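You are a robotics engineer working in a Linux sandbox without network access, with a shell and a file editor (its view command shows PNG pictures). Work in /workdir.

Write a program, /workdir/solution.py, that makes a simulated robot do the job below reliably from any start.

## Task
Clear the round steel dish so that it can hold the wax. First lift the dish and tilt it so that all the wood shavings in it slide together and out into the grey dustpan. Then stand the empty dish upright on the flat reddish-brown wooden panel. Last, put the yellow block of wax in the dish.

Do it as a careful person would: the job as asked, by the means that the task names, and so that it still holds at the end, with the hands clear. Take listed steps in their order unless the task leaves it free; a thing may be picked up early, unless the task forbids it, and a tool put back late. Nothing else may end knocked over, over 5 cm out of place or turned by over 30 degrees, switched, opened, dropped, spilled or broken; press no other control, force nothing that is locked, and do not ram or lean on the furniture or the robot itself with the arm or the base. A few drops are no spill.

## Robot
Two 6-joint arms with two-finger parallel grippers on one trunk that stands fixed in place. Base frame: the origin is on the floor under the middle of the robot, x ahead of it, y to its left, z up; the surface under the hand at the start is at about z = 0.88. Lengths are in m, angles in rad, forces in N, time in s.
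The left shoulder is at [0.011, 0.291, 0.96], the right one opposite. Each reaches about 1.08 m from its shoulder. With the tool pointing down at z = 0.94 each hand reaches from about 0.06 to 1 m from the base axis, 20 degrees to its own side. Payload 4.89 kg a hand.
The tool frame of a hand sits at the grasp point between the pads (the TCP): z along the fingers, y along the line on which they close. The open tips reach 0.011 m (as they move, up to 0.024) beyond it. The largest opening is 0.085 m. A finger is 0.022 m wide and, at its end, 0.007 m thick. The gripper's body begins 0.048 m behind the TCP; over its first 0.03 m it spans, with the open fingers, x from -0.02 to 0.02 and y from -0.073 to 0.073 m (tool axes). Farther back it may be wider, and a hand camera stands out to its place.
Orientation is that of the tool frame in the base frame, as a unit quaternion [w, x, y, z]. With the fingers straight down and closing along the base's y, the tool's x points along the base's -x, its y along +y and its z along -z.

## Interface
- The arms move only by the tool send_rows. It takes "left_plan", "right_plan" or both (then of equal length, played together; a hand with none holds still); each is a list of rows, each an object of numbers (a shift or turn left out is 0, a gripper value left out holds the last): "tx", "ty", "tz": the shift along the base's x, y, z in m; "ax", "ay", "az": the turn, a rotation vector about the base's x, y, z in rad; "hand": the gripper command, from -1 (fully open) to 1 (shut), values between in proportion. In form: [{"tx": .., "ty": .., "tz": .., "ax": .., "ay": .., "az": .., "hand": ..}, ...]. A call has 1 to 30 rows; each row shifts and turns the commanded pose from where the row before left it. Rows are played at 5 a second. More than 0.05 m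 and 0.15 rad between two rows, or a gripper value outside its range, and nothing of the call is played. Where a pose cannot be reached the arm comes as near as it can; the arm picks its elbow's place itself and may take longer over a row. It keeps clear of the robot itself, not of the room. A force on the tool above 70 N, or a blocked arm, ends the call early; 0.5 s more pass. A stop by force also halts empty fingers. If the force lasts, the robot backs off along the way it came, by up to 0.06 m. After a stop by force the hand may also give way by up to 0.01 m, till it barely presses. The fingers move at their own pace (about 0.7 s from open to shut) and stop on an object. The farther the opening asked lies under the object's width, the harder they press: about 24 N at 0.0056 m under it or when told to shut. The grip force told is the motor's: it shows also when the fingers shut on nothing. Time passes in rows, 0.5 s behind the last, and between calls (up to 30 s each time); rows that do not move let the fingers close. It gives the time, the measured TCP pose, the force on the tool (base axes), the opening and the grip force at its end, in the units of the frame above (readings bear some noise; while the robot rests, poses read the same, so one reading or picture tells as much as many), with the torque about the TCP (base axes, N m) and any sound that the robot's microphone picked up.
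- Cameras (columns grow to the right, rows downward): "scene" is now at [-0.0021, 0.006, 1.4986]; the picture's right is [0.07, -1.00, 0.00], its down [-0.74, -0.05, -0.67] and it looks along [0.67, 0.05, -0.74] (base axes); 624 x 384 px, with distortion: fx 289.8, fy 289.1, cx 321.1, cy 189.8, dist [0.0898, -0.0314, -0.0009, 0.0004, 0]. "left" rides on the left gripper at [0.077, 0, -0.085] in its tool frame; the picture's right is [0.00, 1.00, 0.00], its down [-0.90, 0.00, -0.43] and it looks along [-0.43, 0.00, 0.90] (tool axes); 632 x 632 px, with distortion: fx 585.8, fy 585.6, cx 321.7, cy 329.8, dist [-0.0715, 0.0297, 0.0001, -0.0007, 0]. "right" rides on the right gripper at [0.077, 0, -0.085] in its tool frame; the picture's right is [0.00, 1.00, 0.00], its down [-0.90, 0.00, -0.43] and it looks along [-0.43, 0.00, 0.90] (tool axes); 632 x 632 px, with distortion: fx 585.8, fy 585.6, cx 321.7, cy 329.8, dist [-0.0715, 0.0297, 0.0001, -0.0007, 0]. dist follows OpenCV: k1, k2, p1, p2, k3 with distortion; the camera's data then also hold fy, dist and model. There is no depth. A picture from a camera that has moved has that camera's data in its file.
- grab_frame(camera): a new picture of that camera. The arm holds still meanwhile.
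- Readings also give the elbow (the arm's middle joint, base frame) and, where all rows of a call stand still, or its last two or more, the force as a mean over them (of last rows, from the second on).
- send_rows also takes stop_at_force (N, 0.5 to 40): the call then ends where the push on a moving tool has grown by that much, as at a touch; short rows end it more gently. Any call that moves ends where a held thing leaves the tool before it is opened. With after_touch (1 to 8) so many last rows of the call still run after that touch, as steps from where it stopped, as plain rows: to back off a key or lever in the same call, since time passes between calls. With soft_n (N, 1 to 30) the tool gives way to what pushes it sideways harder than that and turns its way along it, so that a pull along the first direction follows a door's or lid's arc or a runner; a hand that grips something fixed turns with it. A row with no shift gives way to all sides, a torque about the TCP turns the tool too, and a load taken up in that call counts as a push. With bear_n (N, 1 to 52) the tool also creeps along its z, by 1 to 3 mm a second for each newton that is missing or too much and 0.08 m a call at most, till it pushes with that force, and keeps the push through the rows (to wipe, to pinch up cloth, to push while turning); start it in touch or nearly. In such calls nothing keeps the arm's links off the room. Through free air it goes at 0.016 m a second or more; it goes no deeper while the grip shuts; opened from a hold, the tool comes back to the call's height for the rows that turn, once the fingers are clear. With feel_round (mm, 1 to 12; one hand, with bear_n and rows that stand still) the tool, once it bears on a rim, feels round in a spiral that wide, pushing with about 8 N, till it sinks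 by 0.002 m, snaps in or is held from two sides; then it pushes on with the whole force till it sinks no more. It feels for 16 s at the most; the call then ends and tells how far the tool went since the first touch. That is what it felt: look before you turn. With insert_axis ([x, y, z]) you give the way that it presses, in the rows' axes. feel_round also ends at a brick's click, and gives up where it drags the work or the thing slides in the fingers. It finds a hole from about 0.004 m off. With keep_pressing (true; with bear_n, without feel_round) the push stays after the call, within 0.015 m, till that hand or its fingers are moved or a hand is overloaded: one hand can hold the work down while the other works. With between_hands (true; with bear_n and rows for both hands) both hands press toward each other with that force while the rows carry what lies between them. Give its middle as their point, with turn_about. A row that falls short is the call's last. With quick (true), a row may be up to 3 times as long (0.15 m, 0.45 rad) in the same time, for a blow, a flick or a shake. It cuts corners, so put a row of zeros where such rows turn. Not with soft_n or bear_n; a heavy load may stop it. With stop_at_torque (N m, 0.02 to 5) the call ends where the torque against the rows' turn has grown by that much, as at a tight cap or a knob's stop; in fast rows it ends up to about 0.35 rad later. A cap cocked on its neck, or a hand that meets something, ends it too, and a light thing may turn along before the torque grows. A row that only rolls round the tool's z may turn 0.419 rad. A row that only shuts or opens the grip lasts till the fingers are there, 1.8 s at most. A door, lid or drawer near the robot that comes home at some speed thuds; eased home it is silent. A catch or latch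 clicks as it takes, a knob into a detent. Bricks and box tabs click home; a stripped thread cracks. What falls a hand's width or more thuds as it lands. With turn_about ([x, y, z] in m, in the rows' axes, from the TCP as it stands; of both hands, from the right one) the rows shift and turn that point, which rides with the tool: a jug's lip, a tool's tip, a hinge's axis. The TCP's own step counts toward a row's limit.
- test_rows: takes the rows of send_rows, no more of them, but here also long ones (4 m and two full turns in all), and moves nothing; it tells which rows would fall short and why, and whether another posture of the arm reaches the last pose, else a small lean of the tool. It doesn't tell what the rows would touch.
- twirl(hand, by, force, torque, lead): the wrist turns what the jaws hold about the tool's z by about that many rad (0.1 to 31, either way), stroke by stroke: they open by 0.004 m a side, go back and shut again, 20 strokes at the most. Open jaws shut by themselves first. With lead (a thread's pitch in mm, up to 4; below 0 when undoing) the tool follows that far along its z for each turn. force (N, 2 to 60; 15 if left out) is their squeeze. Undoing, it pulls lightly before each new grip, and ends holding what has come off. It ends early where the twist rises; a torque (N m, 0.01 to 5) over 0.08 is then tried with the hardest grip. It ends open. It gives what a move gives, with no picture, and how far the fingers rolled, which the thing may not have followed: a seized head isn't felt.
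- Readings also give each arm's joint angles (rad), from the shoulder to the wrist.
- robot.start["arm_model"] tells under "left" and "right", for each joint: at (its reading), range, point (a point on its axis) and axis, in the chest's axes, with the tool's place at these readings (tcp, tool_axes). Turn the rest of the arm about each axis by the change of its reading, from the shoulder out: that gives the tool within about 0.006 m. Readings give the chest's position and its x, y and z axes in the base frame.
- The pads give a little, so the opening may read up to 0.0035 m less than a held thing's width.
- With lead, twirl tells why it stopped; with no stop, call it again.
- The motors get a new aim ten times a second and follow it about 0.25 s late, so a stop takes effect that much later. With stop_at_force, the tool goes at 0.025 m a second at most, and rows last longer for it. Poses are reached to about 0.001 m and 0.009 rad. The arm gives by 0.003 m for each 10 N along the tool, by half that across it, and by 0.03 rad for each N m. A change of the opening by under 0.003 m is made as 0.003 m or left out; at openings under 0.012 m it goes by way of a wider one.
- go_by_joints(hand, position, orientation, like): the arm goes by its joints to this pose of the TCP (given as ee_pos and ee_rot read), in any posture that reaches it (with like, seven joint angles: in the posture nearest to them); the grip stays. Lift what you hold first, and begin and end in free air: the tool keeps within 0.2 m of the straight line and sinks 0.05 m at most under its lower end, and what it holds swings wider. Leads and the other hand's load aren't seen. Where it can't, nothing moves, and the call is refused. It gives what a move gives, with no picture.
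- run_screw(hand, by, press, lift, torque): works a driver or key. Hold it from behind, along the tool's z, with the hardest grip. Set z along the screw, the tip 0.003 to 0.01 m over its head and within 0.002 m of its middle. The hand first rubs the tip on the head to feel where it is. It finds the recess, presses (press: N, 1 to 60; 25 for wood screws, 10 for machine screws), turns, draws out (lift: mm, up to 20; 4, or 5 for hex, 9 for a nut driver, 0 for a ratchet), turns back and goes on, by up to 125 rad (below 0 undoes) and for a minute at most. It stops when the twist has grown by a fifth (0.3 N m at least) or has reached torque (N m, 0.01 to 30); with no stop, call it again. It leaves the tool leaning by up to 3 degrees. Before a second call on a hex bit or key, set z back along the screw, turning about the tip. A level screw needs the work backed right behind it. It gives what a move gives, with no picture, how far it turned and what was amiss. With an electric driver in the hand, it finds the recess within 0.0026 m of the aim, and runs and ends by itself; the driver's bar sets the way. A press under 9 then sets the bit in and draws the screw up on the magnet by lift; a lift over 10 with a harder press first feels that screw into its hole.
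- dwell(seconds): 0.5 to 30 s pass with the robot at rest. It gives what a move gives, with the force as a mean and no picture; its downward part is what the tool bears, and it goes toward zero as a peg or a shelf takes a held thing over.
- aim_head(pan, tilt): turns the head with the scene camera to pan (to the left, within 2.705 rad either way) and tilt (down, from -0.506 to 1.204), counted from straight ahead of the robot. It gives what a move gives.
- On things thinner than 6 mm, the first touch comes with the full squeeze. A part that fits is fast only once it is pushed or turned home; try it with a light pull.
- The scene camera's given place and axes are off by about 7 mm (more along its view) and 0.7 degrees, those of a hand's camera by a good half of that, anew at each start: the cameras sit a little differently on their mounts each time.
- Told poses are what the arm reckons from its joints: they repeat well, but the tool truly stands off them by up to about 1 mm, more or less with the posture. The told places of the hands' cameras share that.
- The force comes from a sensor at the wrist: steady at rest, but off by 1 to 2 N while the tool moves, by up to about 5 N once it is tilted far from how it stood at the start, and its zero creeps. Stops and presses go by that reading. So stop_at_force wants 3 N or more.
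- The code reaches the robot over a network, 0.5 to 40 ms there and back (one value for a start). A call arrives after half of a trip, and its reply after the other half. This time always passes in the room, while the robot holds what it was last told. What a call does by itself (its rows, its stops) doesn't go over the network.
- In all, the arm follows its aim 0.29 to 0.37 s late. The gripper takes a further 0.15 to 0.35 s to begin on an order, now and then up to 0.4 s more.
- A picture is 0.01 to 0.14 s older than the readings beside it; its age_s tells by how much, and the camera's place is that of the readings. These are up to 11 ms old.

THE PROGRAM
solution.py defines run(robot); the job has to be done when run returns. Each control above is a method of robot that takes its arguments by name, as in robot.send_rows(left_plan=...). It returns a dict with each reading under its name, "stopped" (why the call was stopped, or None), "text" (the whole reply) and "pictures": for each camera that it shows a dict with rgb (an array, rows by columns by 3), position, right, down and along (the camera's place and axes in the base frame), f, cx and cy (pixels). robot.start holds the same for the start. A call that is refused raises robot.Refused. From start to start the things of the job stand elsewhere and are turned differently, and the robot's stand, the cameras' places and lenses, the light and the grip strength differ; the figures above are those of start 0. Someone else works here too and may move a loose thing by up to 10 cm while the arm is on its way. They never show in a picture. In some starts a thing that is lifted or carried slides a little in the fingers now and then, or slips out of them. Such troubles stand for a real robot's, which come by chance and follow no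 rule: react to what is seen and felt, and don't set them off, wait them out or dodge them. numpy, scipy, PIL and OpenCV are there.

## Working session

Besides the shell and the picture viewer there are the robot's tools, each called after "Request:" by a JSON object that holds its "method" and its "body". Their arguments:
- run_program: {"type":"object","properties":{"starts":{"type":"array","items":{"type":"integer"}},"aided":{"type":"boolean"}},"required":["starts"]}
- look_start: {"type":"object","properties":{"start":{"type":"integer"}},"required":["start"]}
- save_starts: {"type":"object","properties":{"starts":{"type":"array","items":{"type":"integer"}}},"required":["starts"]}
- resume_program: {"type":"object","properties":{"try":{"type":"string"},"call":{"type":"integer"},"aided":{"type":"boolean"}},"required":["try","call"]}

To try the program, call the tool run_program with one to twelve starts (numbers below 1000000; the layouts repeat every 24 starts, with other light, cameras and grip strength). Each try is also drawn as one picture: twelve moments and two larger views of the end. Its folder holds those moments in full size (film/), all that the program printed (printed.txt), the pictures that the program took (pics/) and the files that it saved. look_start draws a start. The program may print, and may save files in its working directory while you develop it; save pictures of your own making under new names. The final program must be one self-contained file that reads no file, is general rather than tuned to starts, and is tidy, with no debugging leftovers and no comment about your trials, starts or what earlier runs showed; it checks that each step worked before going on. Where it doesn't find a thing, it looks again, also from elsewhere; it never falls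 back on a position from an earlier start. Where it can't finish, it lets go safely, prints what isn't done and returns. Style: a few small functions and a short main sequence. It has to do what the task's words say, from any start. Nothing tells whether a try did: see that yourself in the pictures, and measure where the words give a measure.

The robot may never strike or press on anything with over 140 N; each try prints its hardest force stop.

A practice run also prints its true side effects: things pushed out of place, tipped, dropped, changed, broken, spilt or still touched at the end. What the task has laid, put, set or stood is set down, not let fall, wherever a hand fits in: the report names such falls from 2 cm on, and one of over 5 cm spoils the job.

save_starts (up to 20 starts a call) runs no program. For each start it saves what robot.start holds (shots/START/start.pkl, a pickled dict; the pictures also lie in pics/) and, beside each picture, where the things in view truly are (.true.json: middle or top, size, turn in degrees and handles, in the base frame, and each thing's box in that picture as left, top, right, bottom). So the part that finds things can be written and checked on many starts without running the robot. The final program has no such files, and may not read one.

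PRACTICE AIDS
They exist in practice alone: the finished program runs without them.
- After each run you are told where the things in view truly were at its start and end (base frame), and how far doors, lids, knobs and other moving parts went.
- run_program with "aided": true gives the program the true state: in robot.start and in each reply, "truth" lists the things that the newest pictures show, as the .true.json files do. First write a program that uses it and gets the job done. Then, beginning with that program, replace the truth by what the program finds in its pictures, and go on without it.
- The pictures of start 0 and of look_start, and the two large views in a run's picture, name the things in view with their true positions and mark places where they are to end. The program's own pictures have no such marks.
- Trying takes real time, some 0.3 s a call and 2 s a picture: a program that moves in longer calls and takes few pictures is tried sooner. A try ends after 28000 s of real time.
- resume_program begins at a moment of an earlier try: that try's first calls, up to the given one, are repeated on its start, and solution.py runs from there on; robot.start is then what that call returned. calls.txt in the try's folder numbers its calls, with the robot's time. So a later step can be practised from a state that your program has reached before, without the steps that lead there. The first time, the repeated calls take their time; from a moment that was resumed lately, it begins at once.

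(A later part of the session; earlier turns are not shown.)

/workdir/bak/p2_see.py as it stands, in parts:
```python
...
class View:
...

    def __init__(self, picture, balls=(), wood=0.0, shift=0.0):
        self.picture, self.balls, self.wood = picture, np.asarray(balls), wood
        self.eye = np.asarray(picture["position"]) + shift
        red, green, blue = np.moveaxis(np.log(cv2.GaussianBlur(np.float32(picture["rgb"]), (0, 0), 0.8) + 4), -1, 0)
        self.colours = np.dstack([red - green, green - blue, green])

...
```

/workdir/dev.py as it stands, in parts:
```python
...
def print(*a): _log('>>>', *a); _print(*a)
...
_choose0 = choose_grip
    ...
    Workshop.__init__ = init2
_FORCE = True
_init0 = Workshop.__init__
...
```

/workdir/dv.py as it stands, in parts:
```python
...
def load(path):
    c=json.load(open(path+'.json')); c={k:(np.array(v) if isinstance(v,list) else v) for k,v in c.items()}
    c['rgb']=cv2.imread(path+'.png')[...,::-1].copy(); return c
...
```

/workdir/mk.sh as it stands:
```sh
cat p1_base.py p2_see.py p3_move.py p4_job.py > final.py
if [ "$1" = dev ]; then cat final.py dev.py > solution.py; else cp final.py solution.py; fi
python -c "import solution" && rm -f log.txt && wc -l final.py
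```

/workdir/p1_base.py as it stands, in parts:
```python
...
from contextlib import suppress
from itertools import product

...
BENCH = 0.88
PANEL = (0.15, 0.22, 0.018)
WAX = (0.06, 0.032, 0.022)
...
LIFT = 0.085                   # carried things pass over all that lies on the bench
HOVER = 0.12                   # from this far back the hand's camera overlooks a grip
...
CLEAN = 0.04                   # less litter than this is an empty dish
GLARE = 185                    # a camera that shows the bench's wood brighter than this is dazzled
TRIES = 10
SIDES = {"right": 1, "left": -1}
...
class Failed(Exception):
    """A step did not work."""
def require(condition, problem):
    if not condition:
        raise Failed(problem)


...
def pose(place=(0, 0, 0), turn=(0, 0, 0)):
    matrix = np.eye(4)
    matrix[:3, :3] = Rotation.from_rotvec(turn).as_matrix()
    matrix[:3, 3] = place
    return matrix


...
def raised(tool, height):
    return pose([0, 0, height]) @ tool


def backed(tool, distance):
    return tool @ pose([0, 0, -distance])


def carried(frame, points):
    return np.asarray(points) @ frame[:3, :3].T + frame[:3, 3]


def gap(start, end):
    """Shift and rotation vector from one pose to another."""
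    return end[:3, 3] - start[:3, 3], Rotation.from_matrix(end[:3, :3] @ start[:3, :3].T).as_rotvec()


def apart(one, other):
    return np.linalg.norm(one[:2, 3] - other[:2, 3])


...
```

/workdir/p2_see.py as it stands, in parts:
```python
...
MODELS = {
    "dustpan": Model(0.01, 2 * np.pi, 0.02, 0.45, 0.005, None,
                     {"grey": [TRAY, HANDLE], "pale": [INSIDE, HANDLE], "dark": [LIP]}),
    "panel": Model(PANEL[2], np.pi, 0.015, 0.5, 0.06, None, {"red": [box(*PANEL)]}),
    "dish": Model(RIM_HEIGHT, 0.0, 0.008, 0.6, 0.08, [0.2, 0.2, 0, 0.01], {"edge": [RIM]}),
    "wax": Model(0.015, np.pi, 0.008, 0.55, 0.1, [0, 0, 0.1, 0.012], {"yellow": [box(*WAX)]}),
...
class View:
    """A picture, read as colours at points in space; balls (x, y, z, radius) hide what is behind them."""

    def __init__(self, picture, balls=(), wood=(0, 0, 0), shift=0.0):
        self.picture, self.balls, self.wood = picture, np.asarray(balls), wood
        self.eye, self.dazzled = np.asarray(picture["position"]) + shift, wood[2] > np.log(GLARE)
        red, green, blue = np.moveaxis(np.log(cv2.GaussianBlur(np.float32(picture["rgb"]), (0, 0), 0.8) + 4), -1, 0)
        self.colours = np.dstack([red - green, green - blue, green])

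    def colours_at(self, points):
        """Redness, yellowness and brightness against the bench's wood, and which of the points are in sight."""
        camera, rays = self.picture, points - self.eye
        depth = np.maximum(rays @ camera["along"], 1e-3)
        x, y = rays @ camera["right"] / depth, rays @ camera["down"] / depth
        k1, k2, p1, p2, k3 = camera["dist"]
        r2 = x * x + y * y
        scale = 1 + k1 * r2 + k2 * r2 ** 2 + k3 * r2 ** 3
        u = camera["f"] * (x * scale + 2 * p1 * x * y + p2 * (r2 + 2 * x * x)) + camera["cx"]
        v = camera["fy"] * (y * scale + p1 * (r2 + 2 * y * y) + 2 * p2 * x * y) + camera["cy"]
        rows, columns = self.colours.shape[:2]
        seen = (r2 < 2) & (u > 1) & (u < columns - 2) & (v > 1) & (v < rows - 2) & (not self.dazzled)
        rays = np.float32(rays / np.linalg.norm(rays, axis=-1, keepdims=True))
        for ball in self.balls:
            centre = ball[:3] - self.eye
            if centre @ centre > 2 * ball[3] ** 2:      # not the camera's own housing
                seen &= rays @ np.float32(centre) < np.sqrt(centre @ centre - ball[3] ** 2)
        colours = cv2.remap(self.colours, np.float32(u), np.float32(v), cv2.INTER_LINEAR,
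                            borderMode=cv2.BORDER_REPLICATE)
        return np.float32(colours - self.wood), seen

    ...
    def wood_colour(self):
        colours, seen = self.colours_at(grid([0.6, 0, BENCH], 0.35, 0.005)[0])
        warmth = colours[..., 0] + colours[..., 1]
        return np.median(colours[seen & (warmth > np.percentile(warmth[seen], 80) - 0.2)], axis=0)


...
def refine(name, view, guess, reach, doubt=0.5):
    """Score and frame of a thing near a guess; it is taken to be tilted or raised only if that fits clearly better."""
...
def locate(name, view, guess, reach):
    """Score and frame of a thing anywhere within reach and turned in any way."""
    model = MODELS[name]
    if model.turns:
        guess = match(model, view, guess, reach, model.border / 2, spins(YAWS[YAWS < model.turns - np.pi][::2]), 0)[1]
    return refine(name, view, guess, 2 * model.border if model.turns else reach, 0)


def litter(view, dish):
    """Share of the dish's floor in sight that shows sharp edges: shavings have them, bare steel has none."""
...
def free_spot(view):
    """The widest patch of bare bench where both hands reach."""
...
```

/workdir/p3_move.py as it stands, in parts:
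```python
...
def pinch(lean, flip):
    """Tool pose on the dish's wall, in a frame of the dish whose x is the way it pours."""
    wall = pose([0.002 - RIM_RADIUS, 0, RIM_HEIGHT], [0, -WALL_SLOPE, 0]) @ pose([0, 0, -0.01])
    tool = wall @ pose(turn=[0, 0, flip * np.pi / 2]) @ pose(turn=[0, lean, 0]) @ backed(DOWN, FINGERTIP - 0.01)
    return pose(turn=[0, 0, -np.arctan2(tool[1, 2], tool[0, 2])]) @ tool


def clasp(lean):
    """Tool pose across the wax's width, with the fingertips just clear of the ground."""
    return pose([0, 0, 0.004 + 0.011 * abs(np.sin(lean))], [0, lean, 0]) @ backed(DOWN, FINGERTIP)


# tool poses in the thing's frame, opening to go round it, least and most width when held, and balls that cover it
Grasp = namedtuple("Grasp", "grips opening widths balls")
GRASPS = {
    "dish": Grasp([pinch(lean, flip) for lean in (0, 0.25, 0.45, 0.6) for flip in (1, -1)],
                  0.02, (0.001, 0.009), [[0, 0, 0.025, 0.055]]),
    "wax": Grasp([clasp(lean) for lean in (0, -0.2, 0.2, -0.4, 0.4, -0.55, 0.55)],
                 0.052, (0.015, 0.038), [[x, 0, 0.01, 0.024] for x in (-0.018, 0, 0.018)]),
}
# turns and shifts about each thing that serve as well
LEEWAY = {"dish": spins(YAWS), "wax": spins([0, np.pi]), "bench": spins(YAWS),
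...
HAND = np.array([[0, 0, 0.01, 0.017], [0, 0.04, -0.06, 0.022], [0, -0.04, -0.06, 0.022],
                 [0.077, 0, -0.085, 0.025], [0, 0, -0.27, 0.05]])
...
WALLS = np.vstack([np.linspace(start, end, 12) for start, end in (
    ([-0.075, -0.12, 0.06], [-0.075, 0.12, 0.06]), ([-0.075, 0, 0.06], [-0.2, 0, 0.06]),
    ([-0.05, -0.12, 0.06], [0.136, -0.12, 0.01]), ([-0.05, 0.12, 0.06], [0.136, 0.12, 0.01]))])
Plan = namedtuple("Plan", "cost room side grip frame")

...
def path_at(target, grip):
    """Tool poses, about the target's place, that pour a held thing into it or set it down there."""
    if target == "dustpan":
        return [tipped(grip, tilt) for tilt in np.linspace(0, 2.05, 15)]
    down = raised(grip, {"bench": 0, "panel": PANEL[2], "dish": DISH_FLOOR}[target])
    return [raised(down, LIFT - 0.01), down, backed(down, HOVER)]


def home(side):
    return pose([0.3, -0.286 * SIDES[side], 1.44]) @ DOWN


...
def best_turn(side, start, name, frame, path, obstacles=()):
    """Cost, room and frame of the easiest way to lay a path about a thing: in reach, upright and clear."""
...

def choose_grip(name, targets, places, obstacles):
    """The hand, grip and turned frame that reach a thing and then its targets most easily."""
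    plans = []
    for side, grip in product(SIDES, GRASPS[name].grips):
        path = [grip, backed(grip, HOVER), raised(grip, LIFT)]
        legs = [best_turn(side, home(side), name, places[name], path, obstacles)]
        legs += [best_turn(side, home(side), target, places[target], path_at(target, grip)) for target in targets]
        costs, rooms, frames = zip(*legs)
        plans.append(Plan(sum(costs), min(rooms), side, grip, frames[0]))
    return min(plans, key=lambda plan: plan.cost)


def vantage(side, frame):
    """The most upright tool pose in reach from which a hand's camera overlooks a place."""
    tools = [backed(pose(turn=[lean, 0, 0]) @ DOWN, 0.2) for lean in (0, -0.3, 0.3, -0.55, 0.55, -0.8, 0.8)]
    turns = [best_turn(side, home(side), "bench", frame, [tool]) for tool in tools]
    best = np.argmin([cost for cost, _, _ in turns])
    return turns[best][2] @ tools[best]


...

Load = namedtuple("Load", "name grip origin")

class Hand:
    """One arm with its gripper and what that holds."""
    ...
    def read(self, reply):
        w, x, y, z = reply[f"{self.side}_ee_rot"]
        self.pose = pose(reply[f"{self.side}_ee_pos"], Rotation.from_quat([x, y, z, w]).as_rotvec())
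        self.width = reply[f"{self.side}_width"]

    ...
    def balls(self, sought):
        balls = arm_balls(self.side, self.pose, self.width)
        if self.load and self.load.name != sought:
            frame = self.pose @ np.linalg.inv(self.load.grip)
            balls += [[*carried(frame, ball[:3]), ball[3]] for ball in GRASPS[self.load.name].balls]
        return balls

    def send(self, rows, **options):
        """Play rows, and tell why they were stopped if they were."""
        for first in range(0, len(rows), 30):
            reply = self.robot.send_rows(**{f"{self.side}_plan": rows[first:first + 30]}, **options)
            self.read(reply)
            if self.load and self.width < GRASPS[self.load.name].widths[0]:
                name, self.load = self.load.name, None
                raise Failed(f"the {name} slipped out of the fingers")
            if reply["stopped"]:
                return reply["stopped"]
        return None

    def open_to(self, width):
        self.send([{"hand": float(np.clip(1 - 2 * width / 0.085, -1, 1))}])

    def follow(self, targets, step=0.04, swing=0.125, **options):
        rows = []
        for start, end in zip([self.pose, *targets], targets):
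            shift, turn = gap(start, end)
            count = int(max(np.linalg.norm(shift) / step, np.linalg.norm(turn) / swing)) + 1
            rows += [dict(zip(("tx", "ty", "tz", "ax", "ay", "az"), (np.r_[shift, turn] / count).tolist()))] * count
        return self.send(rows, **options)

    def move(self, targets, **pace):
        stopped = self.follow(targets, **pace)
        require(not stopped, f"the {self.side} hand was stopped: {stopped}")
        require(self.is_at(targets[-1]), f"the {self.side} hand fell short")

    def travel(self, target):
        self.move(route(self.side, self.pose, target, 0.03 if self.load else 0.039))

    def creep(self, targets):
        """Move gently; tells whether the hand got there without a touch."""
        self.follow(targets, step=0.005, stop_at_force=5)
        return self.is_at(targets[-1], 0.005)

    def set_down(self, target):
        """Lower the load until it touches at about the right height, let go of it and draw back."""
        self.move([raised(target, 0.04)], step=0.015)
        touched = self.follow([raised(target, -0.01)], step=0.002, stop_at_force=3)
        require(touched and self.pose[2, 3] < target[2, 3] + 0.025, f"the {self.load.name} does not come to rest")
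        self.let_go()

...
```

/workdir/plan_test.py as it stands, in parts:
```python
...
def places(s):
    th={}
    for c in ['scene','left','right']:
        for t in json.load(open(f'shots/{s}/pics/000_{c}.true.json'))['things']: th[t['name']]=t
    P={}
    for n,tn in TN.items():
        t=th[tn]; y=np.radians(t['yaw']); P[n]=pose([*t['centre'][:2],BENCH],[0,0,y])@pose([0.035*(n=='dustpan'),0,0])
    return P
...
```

```bash
cd /workdir && grep -E "FORCED|refine|GRIP|>>>|litter|T (dish|panel)" runs/026_start97/log.txt | cut -c1-130; grep -E "locate panel" runs/026_start97/log.txt;  echo; grep -hE "refine|litter" runs/026_start{89,154,94,95,98,99}/log.txt | cut -c7-110
```

```text
        T dish [0.788, -0.25, 0.9] yaw -55.0 tilt 0
        T panel [0.867, 0.108, 0.889] yaw 131.0 tilt 0
      FORCED dazzle left
      GRIP dish left lean 38 room +0.020 cam +0.54 yaw 10 ('dustpan', 'panel')
      refine dish (11, 'right') [ 0.788 -0.25   0.88 ] tilt 0 score 0.37 moved 6 err [0. 0.]
        T dish [0.786, -0.25, 0.902] yaw -57.0 tilt 2
        T dish [0.786, -0.25, 0.987] yaw -57.0 tilt 2
        T dish [0.398, -0.286, 0.987] yaw -41.0 tilt 2
        T dish [0.408, -0.282, 0.963] yaw -50.0 tilt 58
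        T dish [0.449, -0.261, 1.017] yaw -74.0 tilt 114
        T dish [0.399, -0.286, 0.987] yaw -39.0 tilt 4
      litter (25, 'left') 0.000 shavings(pan) [(0.045, 0.024, 0.895), (0.025, -0.021, 0.891), (-0.003, 0.007, 0.893)]
      litter (25, 'left') 0.000 shavings(pan) [(0.045, 0.024, 0.895), (0.025, -0.021, 0.891), (-0.003, 0.007, 0.893)]
      litter (25, 'left') 0.000 shavings(pan) [(0.045, 0.024, 0.895), (0.025, -0.021, 0.891), (-0.003, 0.007, 0.893)]
      litter (25, 'left') 0.000 shavings(pan) [(0.045, 0.024, 0.895), (0.025, -0.021, 0.891), (-0.003, 0.007, 0.893)]
        T dish [0.907, 0.118, 0.994] yaw -5.0 tilt 18
        T dish [0.907, 0.118, 0.958] yaw -4.0 tilt 18
        T dish [0.907, 0.118, 0.928] yaw -4.0 tilt 18
        T dish [0.908, 0.121, 0.918] yaw -2.0 tilt 0
      refine dish (35, 'right') [0.909 0.12  0.898] tilt 0 score 0.43 moved 9 err [ 1. -1.]
      litter (35, 'right') 0.005 shavings(pan) [(0.045, 0.024, 0.895), (-0.003, 0.007, 0.893)]
      GRIP wax left lean 11 room +0.024 cam -0.20 yaw 67 ('dish',)
      refine wax (47, 'right') [0.684 0.042 0.88 ] tilt 0 score 0.44 moved 28 err [ 1. -0.] dyaw 0
      refine dish (64, 'right') [0.91  0.12  0.898] tilt 0 score 0.42 moved 1 err [ 2. -1.]
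      refine wax (64, 'right') [0.911 0.12  0.905] tilt 0 score 0.31 moved 2 err [ 3. -1.] dyaw -1
>>> Done: the shavings are poured out, and the dish stands on the panel with the wax in it.
      locate panel (3, 'scene') [0.905 0.112 0.88 ] tilt 0 score 0.61 moved 306 err [38.  4.] dyaw 0
      locate panel (4, 'right') [0.721 0.026 0.88 ] tilt 0 score 0.25 moved 105 err [-146.  -82.] dyaw -28
      locate panel (5, 'left') [0.62 0.   0.88] tilt 0 score 0.00 moved 0 err [-247. -108.] dyaw 29

refine dish (11, 'right') [ 0.865 -0.198  0.88 ] tilt 0 score 0.43 moved 2 err [ 0. -1.]
litter (25, 'left') 0.000 shavings(pan) [(-0.013, 0.022, 0.893), (0.048, -0.004, 0.891), (0.027, 0.007, 
litter (25, 'left') 0.000 shavings(pan) [(-0.013, 0.022, 0.893), (0.048, -0.004, 0.891), (0.027, 0.007, 
litter (25, 'left') 0.000 shavings(pan) [(-0.013, 0.022, 0.893), (0.048, -0.004, 0.891), (0.027, 0.007, 
litter (25, 'left') 0.000 shavings(pan) [(-0.013, 0.022, 0.893), (0.048, -0.004, 0.891), (0.027, 0.007, 
refine dish (36, 'right') [0.648 0.014 0.88 ] tilt 0 score 0.44 moved 12 err [1. 0.]
refine dish (53, 'right') [0.868 0.352 0.898] tilt 0 score 0.41 moved 1 err [1. 1.]
litter (53, 'right') 0.003 shavings(pan) [(-0.014, 0.021, 0.893), (0.049, -0.005, 0.891), (0.027, 0.007,
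refine wax (65, 'right') [0.84  0.152 0.88 ] tilt 0 score 0.41 moved 16 err [ 0. -1.] dyaw -0
refine dish (82, 'right') [0.869 0.352 0.898] tilt 0 score 0.44 moved 1 err [1. 1.]
refine wax (82, 'right') [0.896 0.366 0.881] tilt 0 score 0.30 moved 31 err [28. 15.] dyaw 1
refine dish (11, 'left') [ 0.91  -0.246  0.88 ] tilt 0 score 0.43 moved 13 err [-1.  0.]
litter (25, 'right') 0.000 shavings(pan) [(0.004, -0.037, 0.892), (-0.018, -0.011, 0.89), (0.05, -0.004,
litter (25, 'right') 0.000 shavings(pan) [(0.004, -0.037, 0.892), (-0.018, -0.011, 0.89), (0.05, -0.004,
litter (25, 'right') 0.000 shavings(pan) [(0.004, -0.037, 0.892), (-0.018, -0.011, 0.89), (0.05, -0.004,
litter (25, 'right') 0.000 shavings(pan) [(0.004, -0.037, 0.892), (-0.018, -0.011, 0.89), (0.05, -0.004,
refine dish (35, 'left') [0.845 0.041 0.898] tilt 0 score 0.46 moved 0 err [-1. -1.]
litter (35, 'left') 0.000 shavings(pan) [(0.004, -0.037, 0.892)]
refine wax (44, 'left') [0.759 0.321 0.88 ] tilt 0 score 0.43 moved 3 err [ 0. -2.] dyaw -0
refine wax (46, 'left') [0.759 0.323 0.88 ] tilt 0 score 0.40 moved 2 err [0. 0.] dyaw -2
refine dish (51, 'left') [0.845 0.041 0.898] tilt 0 score 0.32 moved 0 err [-1. -1.]
refine dish (56, 'left') [0.845 0.04  0.898] tilt 0 score 0.47 moved 1 err [ 0. -2.]
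refine wax (56, 'left') [0.849 0.041 0.905] tilt 0 score 0.31 moved 4 err [ 4. -1.] dyaw 0
refine dish (11, 'left') [ 0.868 -0.324  0.88 ] tilt 0 score 0.42 moved 6 err [-2. -1.]
litter (25, 'right') 0.000 shavings(pan) [(0.005, -0.031, 0.894), (0.031, 0.001, 0.89), (-0.019, 0.009, 
litter (25, 'right') 0.000 shavings(pan) [(0.005, -0.031, 0.894), (0.031, 0.001, 0.89), (-0.019, 0.009, 
litter (25, 'right') 0.000 shavings(pan) [(0.005, -0.031, 0.894), (0.031, 0.001, 0.89), (-0.019, 0.009, 
litter (25, 'right') 0.000 shavings(pan) [(0.005, -0.031, 0.894), (0.031, 0.001, 0.89), (-0.019, 0.009, 
refine dish (35, 'left') [0.841 0.118 0.898] tilt 0 score 0.47 moved 0 err [-1. -1.]
litter (35, 'left') 0.005 shavings(pan) [(0.005, -0.031, 0.894), (-0.019, 0.009, 0.892)]
refine wax (44, 'left') [0.662 0.016 0.88 ] tilt 0 score 0.42 moved 6 err [ 0. -1.] dyaw -0
refine wax (46, 'left') [0.662 0.016 0.88 ] tilt 0 score 0.35 moved 0 err [ 0. -1.] dyaw -0
refine dish (51, 'left') [0.841 0.119 0.898] tilt 0 score 0.32 moved 1 err [-1.  0.]
refine dish (56, 'left') [0.841 0.119 0.898] tilt 0 score 0.44 moved 0 err [0. 0.]
refine wax (56, 'left') [0.845 0.113 0.905] tilt 0 score 0.32 moved 7 err [ 4. -6.] dyaw -2
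refine dish (11, 'right') [ 0.777 -0.212  0.88 ] tilt 0 score 0.42 moved 2 err [1. 0.]
litter (25, 'left') 0.000 shavings(pan) [(-0.028, -0.005, 0.894), (-0.004, -0.016, 0.89), (0.01, 0.017, 
litter (25, 'left') 0.000 shavings(pan) [(-0.028, -0.005, 0.894), (-0.004, -0.016, 0.89), (0.01, 0.017, 
litter (25, 'left') 0.000 shavings(pan) [(-0.028, -0.005, 0.894), (-0.004, -0.016, 0.89), (0.01, 0.017, 
litter (25, 'left') 0.000 shavings(pan) [(-0.028, -0.005, 0.894), (-0.004, -0.016, 0.89), (0.01, 0.017, 
refine dish (35, 'right') [0.866 0.264 0.898] tilt 0 score 0.45 moved 2 err [2. 1.]
litter (35, 'right') 0.000 shavings(pan) [(0.01, 0.017, 0.894)]
refine wax (47, 'right') [0.681 0.074 0.88 ] tilt 0 score 0.43 moved 9 err [-0.  0.] dyaw 0
refine wax (65, 'right') [ 0.684 -0.002  0.88 ] tilt 0 score 0.43 moved 8 err [1. 1.] dyaw -1
refine dish (82, 'right') [0.867 0.264 0.898] tilt 0 score 0.44 moved 1 err [2. 2.]
refine wax (82, 'right') [0.87  0.264 0.905] tilt 0 score 0.28 moved 4 err [4. 1.] dyaw 1
refine dish (11, 'left') [ 0.895 -0.164  0.88 ] tilt 0 score 0.39 moved 5 err [1. 0.]
litter (25, 'right') 0.000 shavings(pan) [(0.045, -0.019, 0.894), (0.014, 0.036, 0.89), (0.004, -0.016, 
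litter (25, 'right') 0.000 shavings(pan) [(0.045, -0.019, 0.894), (0.014, 0.036, 0.89), (0.004, -0.016, 
litter (25, 'right') 0.000 shavings(pan) [(0.045, -0.019, 0.894), (0.014, 0.036, 0.89), (0.004, -0.016, 
litter (25, 'right') 0.000 shavings(pan) [(0.045, -0.019, 0.894), (0.014, 0.036, 0.89), (0.004, -0.016, 
refine dish (35, 'left') [0.883 0.04  0.898] tilt 0 score 0.46 moved 1 err [ 1. -1.]
litter (35, 'left') 0.000 shavings(pan) [(0.004, -0.016, 0.892)]
refine wax (44, 'left') [0.834 0.277 0.88 ] tilt 0 score 0.44 moved 4 err [-1. -1.] dyaw 0
refine wax (46, 'left') [0.834 0.277 0.88 ] tilt 0 score 0.42 moved 0 err [-1. -1.] dyaw 0
refine dish (51, 'left') [0.883 0.04  0.898] tilt 0 score 0.33 moved 0 err [ 1. -1.]
refine dish (56, 'left') [0.885 0.04  0.898] tilt 0 score 0.45 moved 2 err [ 1. -1.]
refine wax (56, 'left') [0.891 0.04  0.905] tilt 0 score 0.30 moved 8 err [ 7. -1.] dyaw 1
refine dish (11, 'left') [ 0.895 -0.153  0.88 ] tilt 0 score 0.39 moved 14 err [ 3. -1.]
litter (25, 'right') 0.000 shavings(pan) [(0.011, 0.001, 0.895), (0.044, -0.051, 0.894), (0.079, -0.061,
litter (25, 'right') 0.000 shavings(pan) [(0.011, 0.001, 0.895), (0.044, -0.051, 0.894), (0.079, -0.061,
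litter (25, 'right') 0.000 shavings(pan) [(0.011, 0.001, 0.895), (0.044, -0.051, 0.894), (0.079, -0.061,
litter (25, 'right') 0.000 shavings(pan) [(0.011, 0.001, 0.895), (0.044, -0.051, 0.894), (0.079, -0.061,
refine dish (35, 'left') [0.887 0.158 0.898] tilt 0 score 0.46 moved 3 err [ 1. -2.]
litter (35, 'left') 0.018 shavings(pan) [(0.011, 0.001, 0.895), (0.079, -0.061, 0.893)]
refine wax (44, 'left') [0.808 0.004 0.88 ] tilt 0 score 0.43 moved 12 err [ 1. -1.] dyaw 1
refine wax (46, 'left') [0.808 0.004 0.88 ] tilt 0 score 0.41 moved 0 err [ 1. -1.] dyaw -1
refine dish (51, 'left') [0.887 0.16  0.898] tilt 0 score 0.33 moved 2 err [1. 0.]
refine dish (56, 'left') [0.888 0.16  0.898] tilt 0 score 0.45 moved 1 err [1. 0.]
refine wax (56, 'left') [0.891 0.16  0.905] tilt 0 score 0.31 moved 4 err [ 3. -1.] dyaw 1
```

```bash
cd /workdir && python show.py 026_start96:83,35 026_start89:82,53 026_start98:56 026_start97:64 026_start99:35 026_start95:82
```

```text
(no output)
```

View /workdir/v.png

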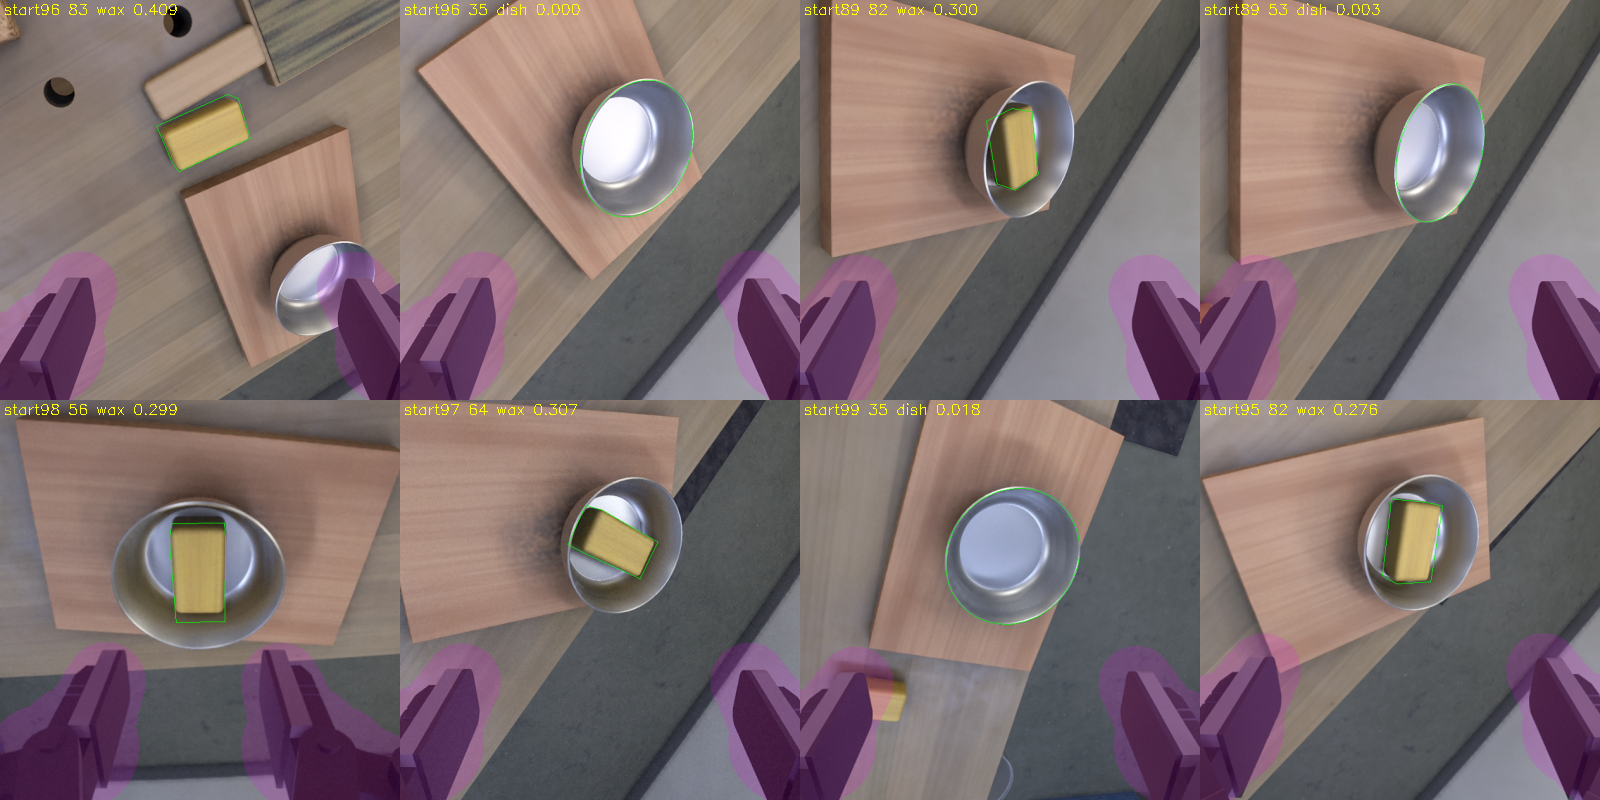

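```bash
cd /workdir && python - <<'E'
def sub(f,a,b):
    s=open(f).read(); assert s.count(a)==1,(f,a,s.count(a)); open(f,'w').write(s.replace(a,b))
s=open('p3_move.py').read()
a=s.index("# tool poses in the thing's frame"); b=s.index("# turns and shifts about each thing")
s=s[:a]+'''# a way to hold a thing: its width between the fingers, balls that cover it, and tool poses in its frame
Grasp = namedtuple("Grasp", "name width balls grips")
BY_WALL = Grasp("dish", 0.004, [[0, 0, 0.025, 0.055]],
                [pinch(lean, flip) for lean in (0, 0.25, 0.45, 0.6) for flip in (1, -1)])
BY_SIDES = Grasp("wax", WAX[1], [[x, 0, 0.01, 0.024] for x in (-0.018, 0, 0.018)],
                 [clasp(lean) for lean in (0, -0.2, 0.2, -0.4, 0.4, -0.55, 0.55)])
BY_ENDS = BY_SIDES._replace(width=WAX[0], grips=pose(turn=[0, 0, np.pi / 2]) @ BY_SIDES.grips)
'''+s[b:]
open('p3_move.py','w').write(s)
sub('p3_move.py','Plan = namedtuple("Plan", "cost room side grip frame")','Plan = namedtuple("Plan", "cost room side grasp grip frame")')
sub('p3_move.py','def choose_grip(name, targets, places, obstacles):','def choose_grip(grasp, targets, places, obstacles):')
sub('p3_move.py','product(SIDES, GRASPS[name].grips)','product(SIDES, grasp.grips)')
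sub('p3_move.py','home(side), name, places[name], path, obstacles)','home(side), grasp.name, places[grasp.name], path, obstacles)')
sub('p3_move.py','min(rooms), side, grip,','min(rooms), side, grasp, grip,')
sub('p3_move.py','Load = namedtuple("Load", "name grip origin")','Load = namedtuple("Load", "grasp grip origin")')
sub('p3_move.py','self.load.name != sought','self.load.grasp.name != sought')
sub('p3_move.py','GRASPS[self.load.name].balls','self.load.grasp.balls')
sub('p3_move.py','self.width < GRASPS[self.load.name].widths[0]','self.width < self.load.grasp.width / 4')
sub('p3_move.py','name, self.load = self.load.name, None','name, self.load = self.load.grasp.name, None')
sub('p3_move.py','''        require(touched and self.pose[2, 3] < target[2, 3] + 0.025, f"the {self.load.name} does not come to rest")
''','''        require(touched and self.pose[2, 3] < target[2, 3] + 0.025, f"the {self.load.grasp.name} finds no rest")
''')
E
cat > p4_job.py <<'E'
# ---------------------------------------------------------------- the job

class Workshop:
    """The robot at the bench, where it last saw each thing, and how far the job has come."""

    def __init__(self, robot):
        self.robot, self.places, self.bumps = robot, {}, []
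        self.emptied = self.stood = False
        self.hands = {side: Hand(robot, side) for side in SIDES}
        self.wood = {camera: View(picture, self.balls()).wood_colour()
                     for camera, picture in robot.start["pictures"].items()}

    def balls(self, sought=None):
        return [ball for hand in self.hands.values() for ball in hand.balls(sought)]

    def park(self):
        for hand in self.hands.values():
            hand.park()

    def dazzled(self, camera):
        return self.wood[camera][2] > np.log(GLARE)

    def view(self, camera, sought=None):
        picture, hand = self.robot.grab_frame(camera=camera)["pictures"][camera], self.hands.get(camera)
        shift = hand.pose[:3, :3] @ hand.camera_shift if hand else 0
        return View(picture, self.balls(sought), self.wood[camera], shift)

    def view_from(self, side, tool):
        self.park()
        self.hands[side].travel(tool)
        return self.view(side)

    def inspect(self, name):
        """A close view of a thing from the nearer hand, or from the other if that camera is dazzled."""
        side = min(SIDES, key=lambda side: (self.dazzled(side), apart(home(side), self.places[name])))
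        return self.view_from(side, vantage(side, self.places[name]))

    def lookouts(self):
        """Views of the bench: from the head and the parked hands, from hands held out, from the turned head."""
        self.park()
        yield [self.view(camera) for camera in ("scene", *SIDES) if not self.dazzled(camera)]
        for side in filterfalse(self.dazzled, SIDES):
            yield [self.view_from(side, pose([0.3, 0.1 * SIDES[side], -0.15]) @ home(side))]
        self.park()
        for pan in (-0.5, 0.5, 0.0):
            self.robot.aim_head(pan=pan, tilt=0.8)
            yield [self.view("scene")]

    def on_panel(self, frame, inset=0.0):
        x, y, _ = carried(np.linalg.inv(self.places["panel"]), frame[:3, 3])
        return abs(x) < PANEL[0] / 2 - inset and abs(y) < PANEL[1] / 2 - inset

    def sight(self, name, view):
        """Score and frame of a thing anywhere on the bench or on the panel."""
        score, frame = locate(name, view, pose([0.62, 0, BENCH]), 0.65)
        if name in ("dish", "wax") and "panel" in self.places and self.on_panel(frame):
            return locate(name, view, pose([*frame[:2, 3], BENCH + PANEL[2]]), 0.08)
        return score, frame

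    def search(self, *names):
        """Find those things whose place is not known, each from where it shows best, and park the hands."""
        lookouts = self.lookouts()
        while missing := [name for name in names if name not in self.places]:
            views = next(lookouts, None)
            require(views, f"the {missing[0]} is nowhere to be seen")
            for name in missing:
                score, frame = max((self.sight(name, view) for view in views), key=lambda fit: fit[0])
                if score > MODELS[name].sure:
                    self.places[name] = frame
                    if any(map(self.dazzled, SIDES)):      # that hand cannot check the place for itself
                        self.confirm(name, self.inspect(name), 0.06)
        self.park()

    def confirm(self, name, view, reach):
        """Find a thing again in a hand's view, close to where it was thought to be, or else forget that place."""
        score, frame = refine(name, view, self.places.pop(name), reach)
        require(score > MODELS[name].faint, f"the {name} is not where it should be")
        self.places[name] = frame

    def glance(self, hand, name, reach):
        if not self.dazzled(hand.side):
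            self.confirm(name, self.view(hand.side), reach)

    def plan(self, grasp, *targets):
        return choose_grip(grasp, targets, self.places, [*carried(self.places["dustpan"], WALLS), *self.bumps])

    def approach(self, hand, name, tools):
        """Creep up to a thing; a touch on the way is noted, and the thing's place is no longer trusted."""
        if not hand.creep(tools):
            self.bumps.append(carried(hand.pose, HAND[0, :3]))
            self.places.pop(name, None)
            raise Failed(f"the fingers do not get round the {name}")

    def pick(self, plan):
        """Take hold of a thing, with a look from above it and one from close by, and lift it."""
        hand, (name, width, _, _) = self.hands[plan.side], plan.grasp
        self.places[name] = plan.frame
        hand.open_to(width + 0.016)
        hand.travel(backed(plan.frame @ plan.grip, HOVER))
        self.glance(hand, name, 0.06)
        self.approach(hand, name, [backed(self.places[name] @ plan.grip, 0.035)])
        self.glance(hand, name, 0.025)
        tool = self.places.pop(name) @ plan.grip
        self.approach(hand, name, [backed(tool, 0.03), tool])
        hand.open_to(0)
        require(width / 4 < hand.width < width + 0.005, f"the fingers missed the {name}")
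        hand.load, self.bumps = Load(plan.grasp, plan.grip, hand.pose), []
        hand.move([raised(hand.pose, LIFT)], step=0.012)
        return hand

    def carry(self, hand, target):
        """Bring the load over a target and look at that once more; gives the tool's path there."""
        path, before = path_at(target, hand.load.grip), self.places[target]
        aim = best_turn(hand.side, hand.pose, target, before, path)[2]
        hand.travel(aim @ path[0])
        if target in MODELS:
            self.glance(hand, target, 0.11)
        return list(pose(gap(before, self.places[target])[0]) @ aim @ path)

    def pour(self, hand):
        """Tip the held dish over the dustpan and right it again; once more if shavings still show in it."""
        path = self.carry(hand, "dustpan")
        for _ in range(2):
            hand.follow(path, swing=0.04)
            hand.send([{}] * 4)
            hand.move(path[-3::-2])
            view, held = self.view(hand.side, "dish"), np.linalg.inv(hand.load.grip)
            self.emptied = self.dazzled(hand.side) or any(
                litter(view, backed(hand.pose, -slid) @ held) < CLEAN for slid in (0, 0.005, 0.01, 0.015))
            if self.emptied:
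                return

    def deliver(self, grasp, target, by=()):
        """Set a thing down at its target, by way of the dustpan if asked; gives a close view of it there.

        If this grasp or one hand will not do for the whole way, the thing goes to a free spot on the bench first.
        """
        plan = self.plan(grasp, *by, target)
        if plan.room < 0.005 or grasp is BY_ENDS:
            target, self.places["bench"] = "bench", free_spot(self.view("scene"))
            plan = self.plan(grasp, *by, target)
        hand = self.pick(plan)
        if by:
            self.pour(hand)
        tool = self.carry(hand, target)[1]
        hand.set_down(tool)
        require(target != "bench", f"the {grasp.name} has to be gripped anew")
        self.places[grasp.name] = tool @ np.linalg.inv(plan.grip)
        return self.inspect(grasp.name) if self.dazzled(hand.side) else self.view(hand.side)

    def dish_stands(self):
        return self.on_panel(self.places["dish"], 0.03) and self.places["dish"][2, 2] > np.cos(0.15)

    def wax_in_dish(self, view):
        self.confirm("dish", view, 0.04)
        self.confirm("wax", view, 0.03)
        return apart(self.places["wax"], self.places["dish"]) < 0.04


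def clear_dish(shop):
    shop.stood = False
    shop.search("dustpan", "panel", "dish")
    view = shop.deliver(BY_WALL, "panel", by=() if shop.emptied else ["dustpan"])
    shop.confirm("dish", view, 0.04)
    shop.emptied = litter(view, shop.places["dish"]) < CLEAN
    require(shop.emptied, "shavings are left in the dish")
    shop.stood = shop.dish_stands()
    require(shop.stood, "the dish does not stand well on the panel")


def put_wax(shop):
    shop.search("wax")
    if apart(shop.places["wax"], shop.places["dish"]) < 0.12:
        if shop.wax_in_dish(shop.inspect("wax")):
            return
        shop.park()
    grasp = BY_ENDS if len(shop.bumps) % 2 else BY_SIDES
    require(shop.wax_in_dish(shop.deliver(grasp, "dish")), "the wax is not in the dish")


def run(robot):
    shop = Workshop(robot)
    for _ in range(TRIES):
        try:
            if not (shop.stood and "dish" in shop.places):
                clear_dish(shop)
            put_wax(shop)
            shop.park()
            print("Done: the shavings are poured out, and the dish stands on the panel with the wax in it.")
            return
        except (Failed, robot.Refused) as problem:
            print(f"Looking again: {problem}.")
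    shop.park()
    steps = {"emptying the dish": shop.emptied, "standing it on the panel": shop.stood, "putting the wax in": False}
    print("Not done:", ", ".join(step for step, done in steps.items() if not done))
E
python - <<'E'
def sub(f,a,b):
    s=open(f).read(); assert s.count(a)==1,(f,a,s.count(a)); open(f,'w').write(s.replace(a,b))
import os; os.chdir('/workdir')
sub('p1_base.py','from itertools import product','from itertools import filterfalse, product')
sub('p2_see.py','wood=(0, 0, 0), shift','wood=0.0, shift')
sub('p2_see.py','''        self.eye, self.dazzled = np.asarray(picture["position"]) + shift, wood[2] > np.log(GLARE)
''','''        self.eye = np.asarray(picture["position"]) + shift
''')
sub('p2_see.py',' & (not self.dazzled)','')
sub('dev.py','''def choose_grip(name, targets, places, obstacles):
    p = _choose0(name, targets, places, obstacles)
''','''def choose_grip(grasp, targets, places, obstacles):
    p = _choose0(grasp, targets, places, obstacles); name = grasp.name + ('-ends' if grasp is BY_ENDS else '')
''')
E
sh mk.sh dev
```

```text
730 final.py
```

Request:
{"method": "run_program", "body": {"starts": [96,97,89,100,101,102], "aided": true}}

```text
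start 96: the program ran to its end; ended at 185 s after 67 calls; force stops 0; side effects: none; picture: runs/027_start96/film.png
truly, at the start (base frame, m): steel oil dish middle [0.821, -0.253, 0.9], turned -53.0 degrees; dustpan middle [0.513, -0.141, 0.912], turned 159.0 degrees; wood shaving middle [0.826, -0.27, 0.896], turned -53.0 degrees; wood shaving middle [0.81, -0.244, 0.893], turned -51.0 degrees; wood shaving middle [0.843, -0.237, 0.895], turned -53.0 degrees; cherry panel middle [0.871, 0.247, 0.889], turned -99.0 degrees; beeswax block middle [0.538, 0.22, 0.891], turned 76.0 degrees; sanding block middle [0.56, 0.11, 0.895], turned -100.0 degrees
truly, at the end (base frame, m): steel oil dish middle [0.868, 0.255, 0.918], turned 28.0 degrees; dustpan middle [0.513, -0.141, 0.912], turned 159.0 degrees; wood shaving middle [0.557, -0.112, 0.894], turned 79.0 degrees; wood shaving middle [0.531, -0.114, 0.89], turned -76.0 degrees; wood shaving middle [0.474, -0.056, 0.893], turned 101.0 degrees; cherry panel middle [0.871, 0.247, 0.889], turned -99.0 degrees; beeswax block middle [0.868, 0.255, 0.916], turned 75.0 degrees
Looking again: the fingers missed the wax.
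Done: the shavings are poured out, and the dish stands on the panel with the wax in it.

start 97: the program ran to its end; ended at 179 s after 69 calls; force stops 0; side effects: none; picture: runs/027_start97/film.png
truly, at the start (base frame, m): steel oil dish middle [0.788, -0.25, 0.9], turned -55.0 degrees; dustpan middle [0.461, -0.204, 0.912], turned -88.0 degrees; wood shaving middle [0.792, -0.267, 0.896], turned -54.0 degrees; wood shaving middle [0.777, -0.241, 0.893], turned -53.0 degrees; wood shaving middle [0.81, -0.235, 0.895], turned -55.0 degrees; cherry panel middle [0.867, 0.108, 0.889], turned 131.0 degrees; beeswax block middle [0.683, 0.042, 0.891], turned 70.0 degrees; sanding block middle [0.51, 0.11, 0.895], turned -100.0 degrees; diamond sharpening stone middle [0.5, 0.4, 0.893], turned -179.0 degrees; leather strop middle [0.629, 0.356, 0.888], turned 179.0 degrees
truly, at the end (base frame, m): steel oil dish middle [0.867, 0.109, 0.918], turned 31.0 degrees; dustpan middle [0.461, -0.204, 0.912], turned -88.0 degrees; wood shaving middle [0.487, -0.272, 0.893], turned -150.0 degrees; wood shaving middle [0.477, -0.229, 0.89], turned -152.0 degrees; wood shaving middle [0.497, -0.206, 0.892], turned 93.0 degrees; cherry panel middle [0.867, 0.108, 0.889], turned 131.0 degrees; beeswax block middle [0.867, 0.109, 0.916], turned 120.0 degrees
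Looking again: the fingers missed the wax.
Done: the shavings are poured out, and the dish stands on the panel with the wax in it.

start 89: the program ran to its end; ended at 158 s after 54 calls; force stops 0; side effects: none; picture: runs/027_start89/film.png
truly, at the start (base frame, m): steel oil dish middle [0.865, -0.197, 0.9], turned 81.0 degrees; dustpan middle [0.522, -0.118, 0.912], turned -29.0 degrees; wood shaving middle [0.874, -0.183, 0.896], turned 82.0 degrees; wood shaving middle [0.866, -0.211, 0.893], turned 83.0 degrees; wood shaving middle [0.839, -0.193, 0.895], turned 82.0 degrees; cherry panel middle [0.85, 0.343, 0.889], turned -48.0 degrees; beeswax block middle [0.84, 0.153, 0.891], turned -41.0 degrees; sanding block middle [0.51, 0.16, 0.895], turned -100.0 degrees
truly, at the end (base frame, m): steel oil dish middle [0.847, 0.352, 0.918], turned -173.0 degrees; dustpan middle [0.522, -0.118, 0.912], turned -29.0 degrees; wood shaving middle [0.616, -0.13, 0.894], turned -4.0 degrees; wood shaving middle [0.575, -0.162, 0.89], turned 100.0 degrees; wood shaving middle [0.573, -0.135, 0.894], turned 67.0 degrees; cherry panel middle [0.85, 0.343, 0.889], turned -48.0 degrees; beeswax block middle [0.848, 0.352, 0.916], turned -24.0 degrees
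Done: the shavings are poured out, and the dish stands on the panel with the wax in it.

start 100: the program ran to its end; ended at 180 s after 69 calls; force stops 0; side effects: none; picture: runs/027_start100/film.png
truly, at the start (base frame, m): steel oil dish middle [0.836, -0.216, 0.9], turned -108.0 degrees; dustpan middle [0.383, -0.19, 0.912], turned 48.0 degrees; wood shaving middle [0.825, -0.23, 0.896], turned -107.0 degrees; wood shaving middle [0.837, -0.202, 0.893], turned -106.0 degrees; wood shaving middle [0.861, -0.225, 0.895], turned -107.0 degrees; cherry panel middle [0.862, 0.154, 0.889], turned -154.0 degrees; beeswax block middle [0.701, -0.103, 0.891], turned 81.0 degrees; sanding block middle [0.51, 0.11, 0.895], turned -100.0 degrees
truly, at the end (base frame, m): steel oil dish middle [0.863, 0.152, 0.918], turned -31.0 degrees; dustpan middle [0.383, -0.19, 0.912], turned 48.0 degrees; wood shaving middle [0.4, -0.166, 0.894], turned 140.0 degrees; wood shaving middle [0.437, -0.157, 0.894], turned -157.0 degrees; wood shaving middle [0.476, -0.209, 0.894], turned 132.0 degrees; cherry panel middle [0.862, 0.154, 0.889], turned -154.0 degrees; beeswax block middle [0.863, 0.152, 0.916], turned 116.0 degrees
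Looking again: the fingers missed the wax.
Done: the shavings are poured out, and the dish stands on the panel with the wax in it.

start 101: the program ran to its end; ended at 145 s after 57 calls; force stops 0; side effects: none; picture: runs/027_start101/film.png
truly, at the start (base frame, m): steel oil dish middle [0.838, 0.053, 0.9], turned -172.0 degrees; dustpan middle [0.411, -0.121, 0.912], turned 90.0 degrees; wood shaving middle [0.821, 0.057, 0.896], turned -172.0 degrees; wood shaving middle [0.851, 0.058, 0.893], turned -170.0 degrees; wood shaving middle [0.841, 0.026, 0.895], turned -172.0 degrees; cherry panel middle [0.811, 0.267, 0.889], turned -158.0 degrees; beeswax block middle [0.697, -0.014, 0.891], turned -115.0 degrees; sanding block middle [0.51, 0.16, 0.895], turned -100.0 degrees
truly, at the end (base frame, m): steel oil dish middle [0.812, 0.265, 0.918], turned -137.0 degrees; dustpan middle [0.411, -0.121, 0.912], turned 90.0 degrees; wood shaving middle [0.427, -0.038, 0.894], turned -105.0 degrees; wood shaving middle [0.404, -0.069, 0.894], turned 163.0 degrees; wood shaving middle [0.428, -0.092, 0.894], turned -48.0 degrees; cherry panel middle [0.811, 0.267, 0.889], turned -158.0 degrees; beeswax block middle [0.811, 0.265, 0.916], turned -94.0 degrees
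Done: the shavings are poured out, and the dish stands on the panel with the wax in it.

start 102: the program ran to its end; ended at 146 s after 54 calls; force stops 0; side effects: none; picture: runs/027_start102/film.png
truly, at the start (base frame, m): steel oil dish middle [0.491, 0.234, 0.9], turned -125.0 degrees; dustpan middle [0.713, 0.28, 0.912], turned -93.0 degrees; wood shaving middle [0.477, 0.225, 0.896], turned -125.0 degrees; wood shaving middle [0.496, 0.247, 0.893], turned -123.0 degrees; wood shaving middle [0.513, 0.218, 0.895], turned -125.0 degrees; cherry panel middle [0.271, -0.233, 0.889], turned -95.0 degrees; beeswax block middle [0.35, 0.083, 0.891], turned 52.0 degrees; sanding block middle [0.64, -0.06, 0.895], turned 80.0 degrees
truly, at the end (base frame, m): steel oil dish middle [0.269, -0.235, 0.918], turned -53.0 degrees; dustpan middle [0.713, 0.28, 0.912], turned -93.0 degrees; wood shaving middle [0.757, 0.307, 0.894], turned 80.0 degrees; wood shaving middle [0.746, 0.273, 0.89], turned -158.0 degrees; wood shaving middle [0.69, 0.28, 0.892], turned -47.0 degrees; cherry panel middle [0.271, -0.233, 0.889], turned -95.0 degrees; beeswax block middle [0.269, -0.235, 0.916], turned 21.0 degrees
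Done: the shavings are poured out, and the dish stands on the panel with the wax in it.
```

```bash
cd /workdir && for s in 96 97 100; do grep -E "FORCED|refine|GRIP|>>>|T wax" runs/027_start$s/log.txt | cut -c5-110 | head -14; echo; done; sed -n '72,78p' runs/026_start96/calls.txt | cut -c1-150; sed -i 's/^_FORCE = True/_FORCE = False/' dev.py; sh mk.sh dev
```

```text
    T wax [0.538, 0.22, 0.891] yaw 76.0 tilt 0
  FORCED dazzle left
  refine dustpan (6, 'right') [ 0.48 -0.13  0.88] tilt 0 score 0.18 moved 0 err [-0. -2.] dyaw -0
  refine panel (9, 'right') [0.871 0.246 0.88 ] tilt 0 score 0.41 moved 12 err [ 0. -1.] dyaw -1
  refine dish (12, 'right') [ 0.821 -0.252  0.88 ] tilt 0 score 0.42 moved 2 err [0. 1.]
  GRIP dish left lean 30 room +0.016 cam +0.42 yaw -15 ('dustpan', 'panel')
  refine dish (33, 'right') [0.867 0.255 0.898] tilt 0 score 0.47 moved 10 err [-2. -1.]
  refine wax (38, 'right') [0.537 0.222 0.88 ] tilt 0 score 0.43 moved 9 err [-1.  2.] dyaw -0
  GRIP wax left lean 0 room +0.023 cam -0.00 yaw 76 ('dish',)
    T wax [0.625, 0.238, 0.891] yaw 76.0 tilt 0
Looking again: the fingers missed the wax.
  refine wax (51, 'right') [0.624 0.238 0.88 ] tilt 0 score 0.42 moved 14 err [-1.  0.] dyaw -2
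  GRIP wax left lean 0 room +0.023 cam -0.00 yaw 74 ('dish',)
    T wax [0.623, 0.238, 0.891] yaw 75.0 tilt 0

    T wax [0.683, 0.042, 0.891] yaw 70.0 tilt 0
  FORCED dazzle left
  refine dustpan (6, 'right') [ 0.462 -0.242  0.88 ] tilt 0 score 0.11 moved 0 err [ 0. -4.] dyaw 1
  refine panel (9, 'right') [0.868 0.107 0.88 ] tilt 0 score 0.37 moved 38 err [ 1. -1.] dyaw -1
  refine dish (12, 'right') [ 0.788 -0.251  0.88 ] tilt 0 score 0.39 moved 5 err [ 0. -1.]
  GRIP dish right lean 16 room +0.017 cam -0.00 yaw -80 ('dustpan', 'panel')
  refine dish (16, 'right') [ 0.789 -0.25   0.88 ] tilt 0 score 0.38 moved 1 err [1. 0.]
  refine dish (18, 'right') [ 0.788 -0.25   0.88 ] tilt 0 score 0.33 moved 1 err [0. 0.]
  refine dustpan (23, 'right') [ 0.462 -0.238  0.88 ] tilt 0 score 0.08 moved 5 err [0. 1.] dyaw -1
  refine panel (30, 'right') [0.868 0.109 0.88 ] tilt 0 score 0.21 moved 2 err [1. 1.] dyaw -1
  refine dish (35, 'right') [0.866 0.109 0.898] tilt 0 score 0.47 moved 1 err [-0. -0.]
  refine wax (40, 'right') [0.684 0.044 0.88 ] tilt 0 score 0.43 moved 8 err [1. 2.] dyaw 0
  GRIP wax left lean 11 room +0.058 cam -0.20 yaw 70 ('dish',)
    T wax [0.673, -0.009, 0.891] yaw 70.0 tilt 0

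    T wax [0.701, -0.103, 0.891] yaw 81.0 tilt 0
  FORCED dazzle left
  refine dustpan (6, 'right') [ 0.402 -0.162  0.88 ] tilt 0 score 0.25 moved 0 err [-4.  1.] dyaw 1
  refine panel (9, 'right') [0.86  0.158 0.88 ] tilt 0 score 0.35 moved 30 err [-2.  4.] dyaw -0
  refine dish (12, 'right') [ 0.835 -0.214  0.88 ] tilt 0 score 0.41 moved 4 err [-1.  2.]
  GRIP dish right lean 21 room +0.016 cam +0.24 yaw -70 ('dustpan', 'panel')
  refine dish (16, 'right') [ 0.835 -0.214  0.88 ] tilt 0 score 0.38 moved 0 err [-1.  2.]
  refine dish (18, 'right') [ 0.835 -0.214  0.88 ] tilt 0 score 0.28 moved 0 err [-1.  2.]
  refine dustpan (23, 'right') [ 0.402 -0.162  0.88 ] tilt 0 score 0.06 moved 0 err [-4.  1.] dyaw -1
  refine panel (30, 'right') [0.86  0.156 0.88 ] tilt 0 score 0.18 moved 2 err [-2.  2.] dyaw 1
  refine dish (35, 'right') [0.862 0.153 0.898] tilt 0 score 0.48 moved 4 err [-1.  1.]
  refine wax (40, 'right') [ 0.7   -0.102  0.88 ] tilt 0 score 0.45 moved 25 err [-1.  1.] dyaw 0
  GRIP wax left lean 11 room +0.069 cam -0.20 yaw -99 ('dish',)
    T wax [0.76, -0.058, 0.891] yaw 87.0 tilt 0

72 182.0 s send_rows
73 183.5 s send_rows
74 187.6 s send_rows
75 187.6 s grab_frame
76 187.6 s grab_frame
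77 187.7 s grab_frame
78 190.5 s send_rows
730 final.py
```

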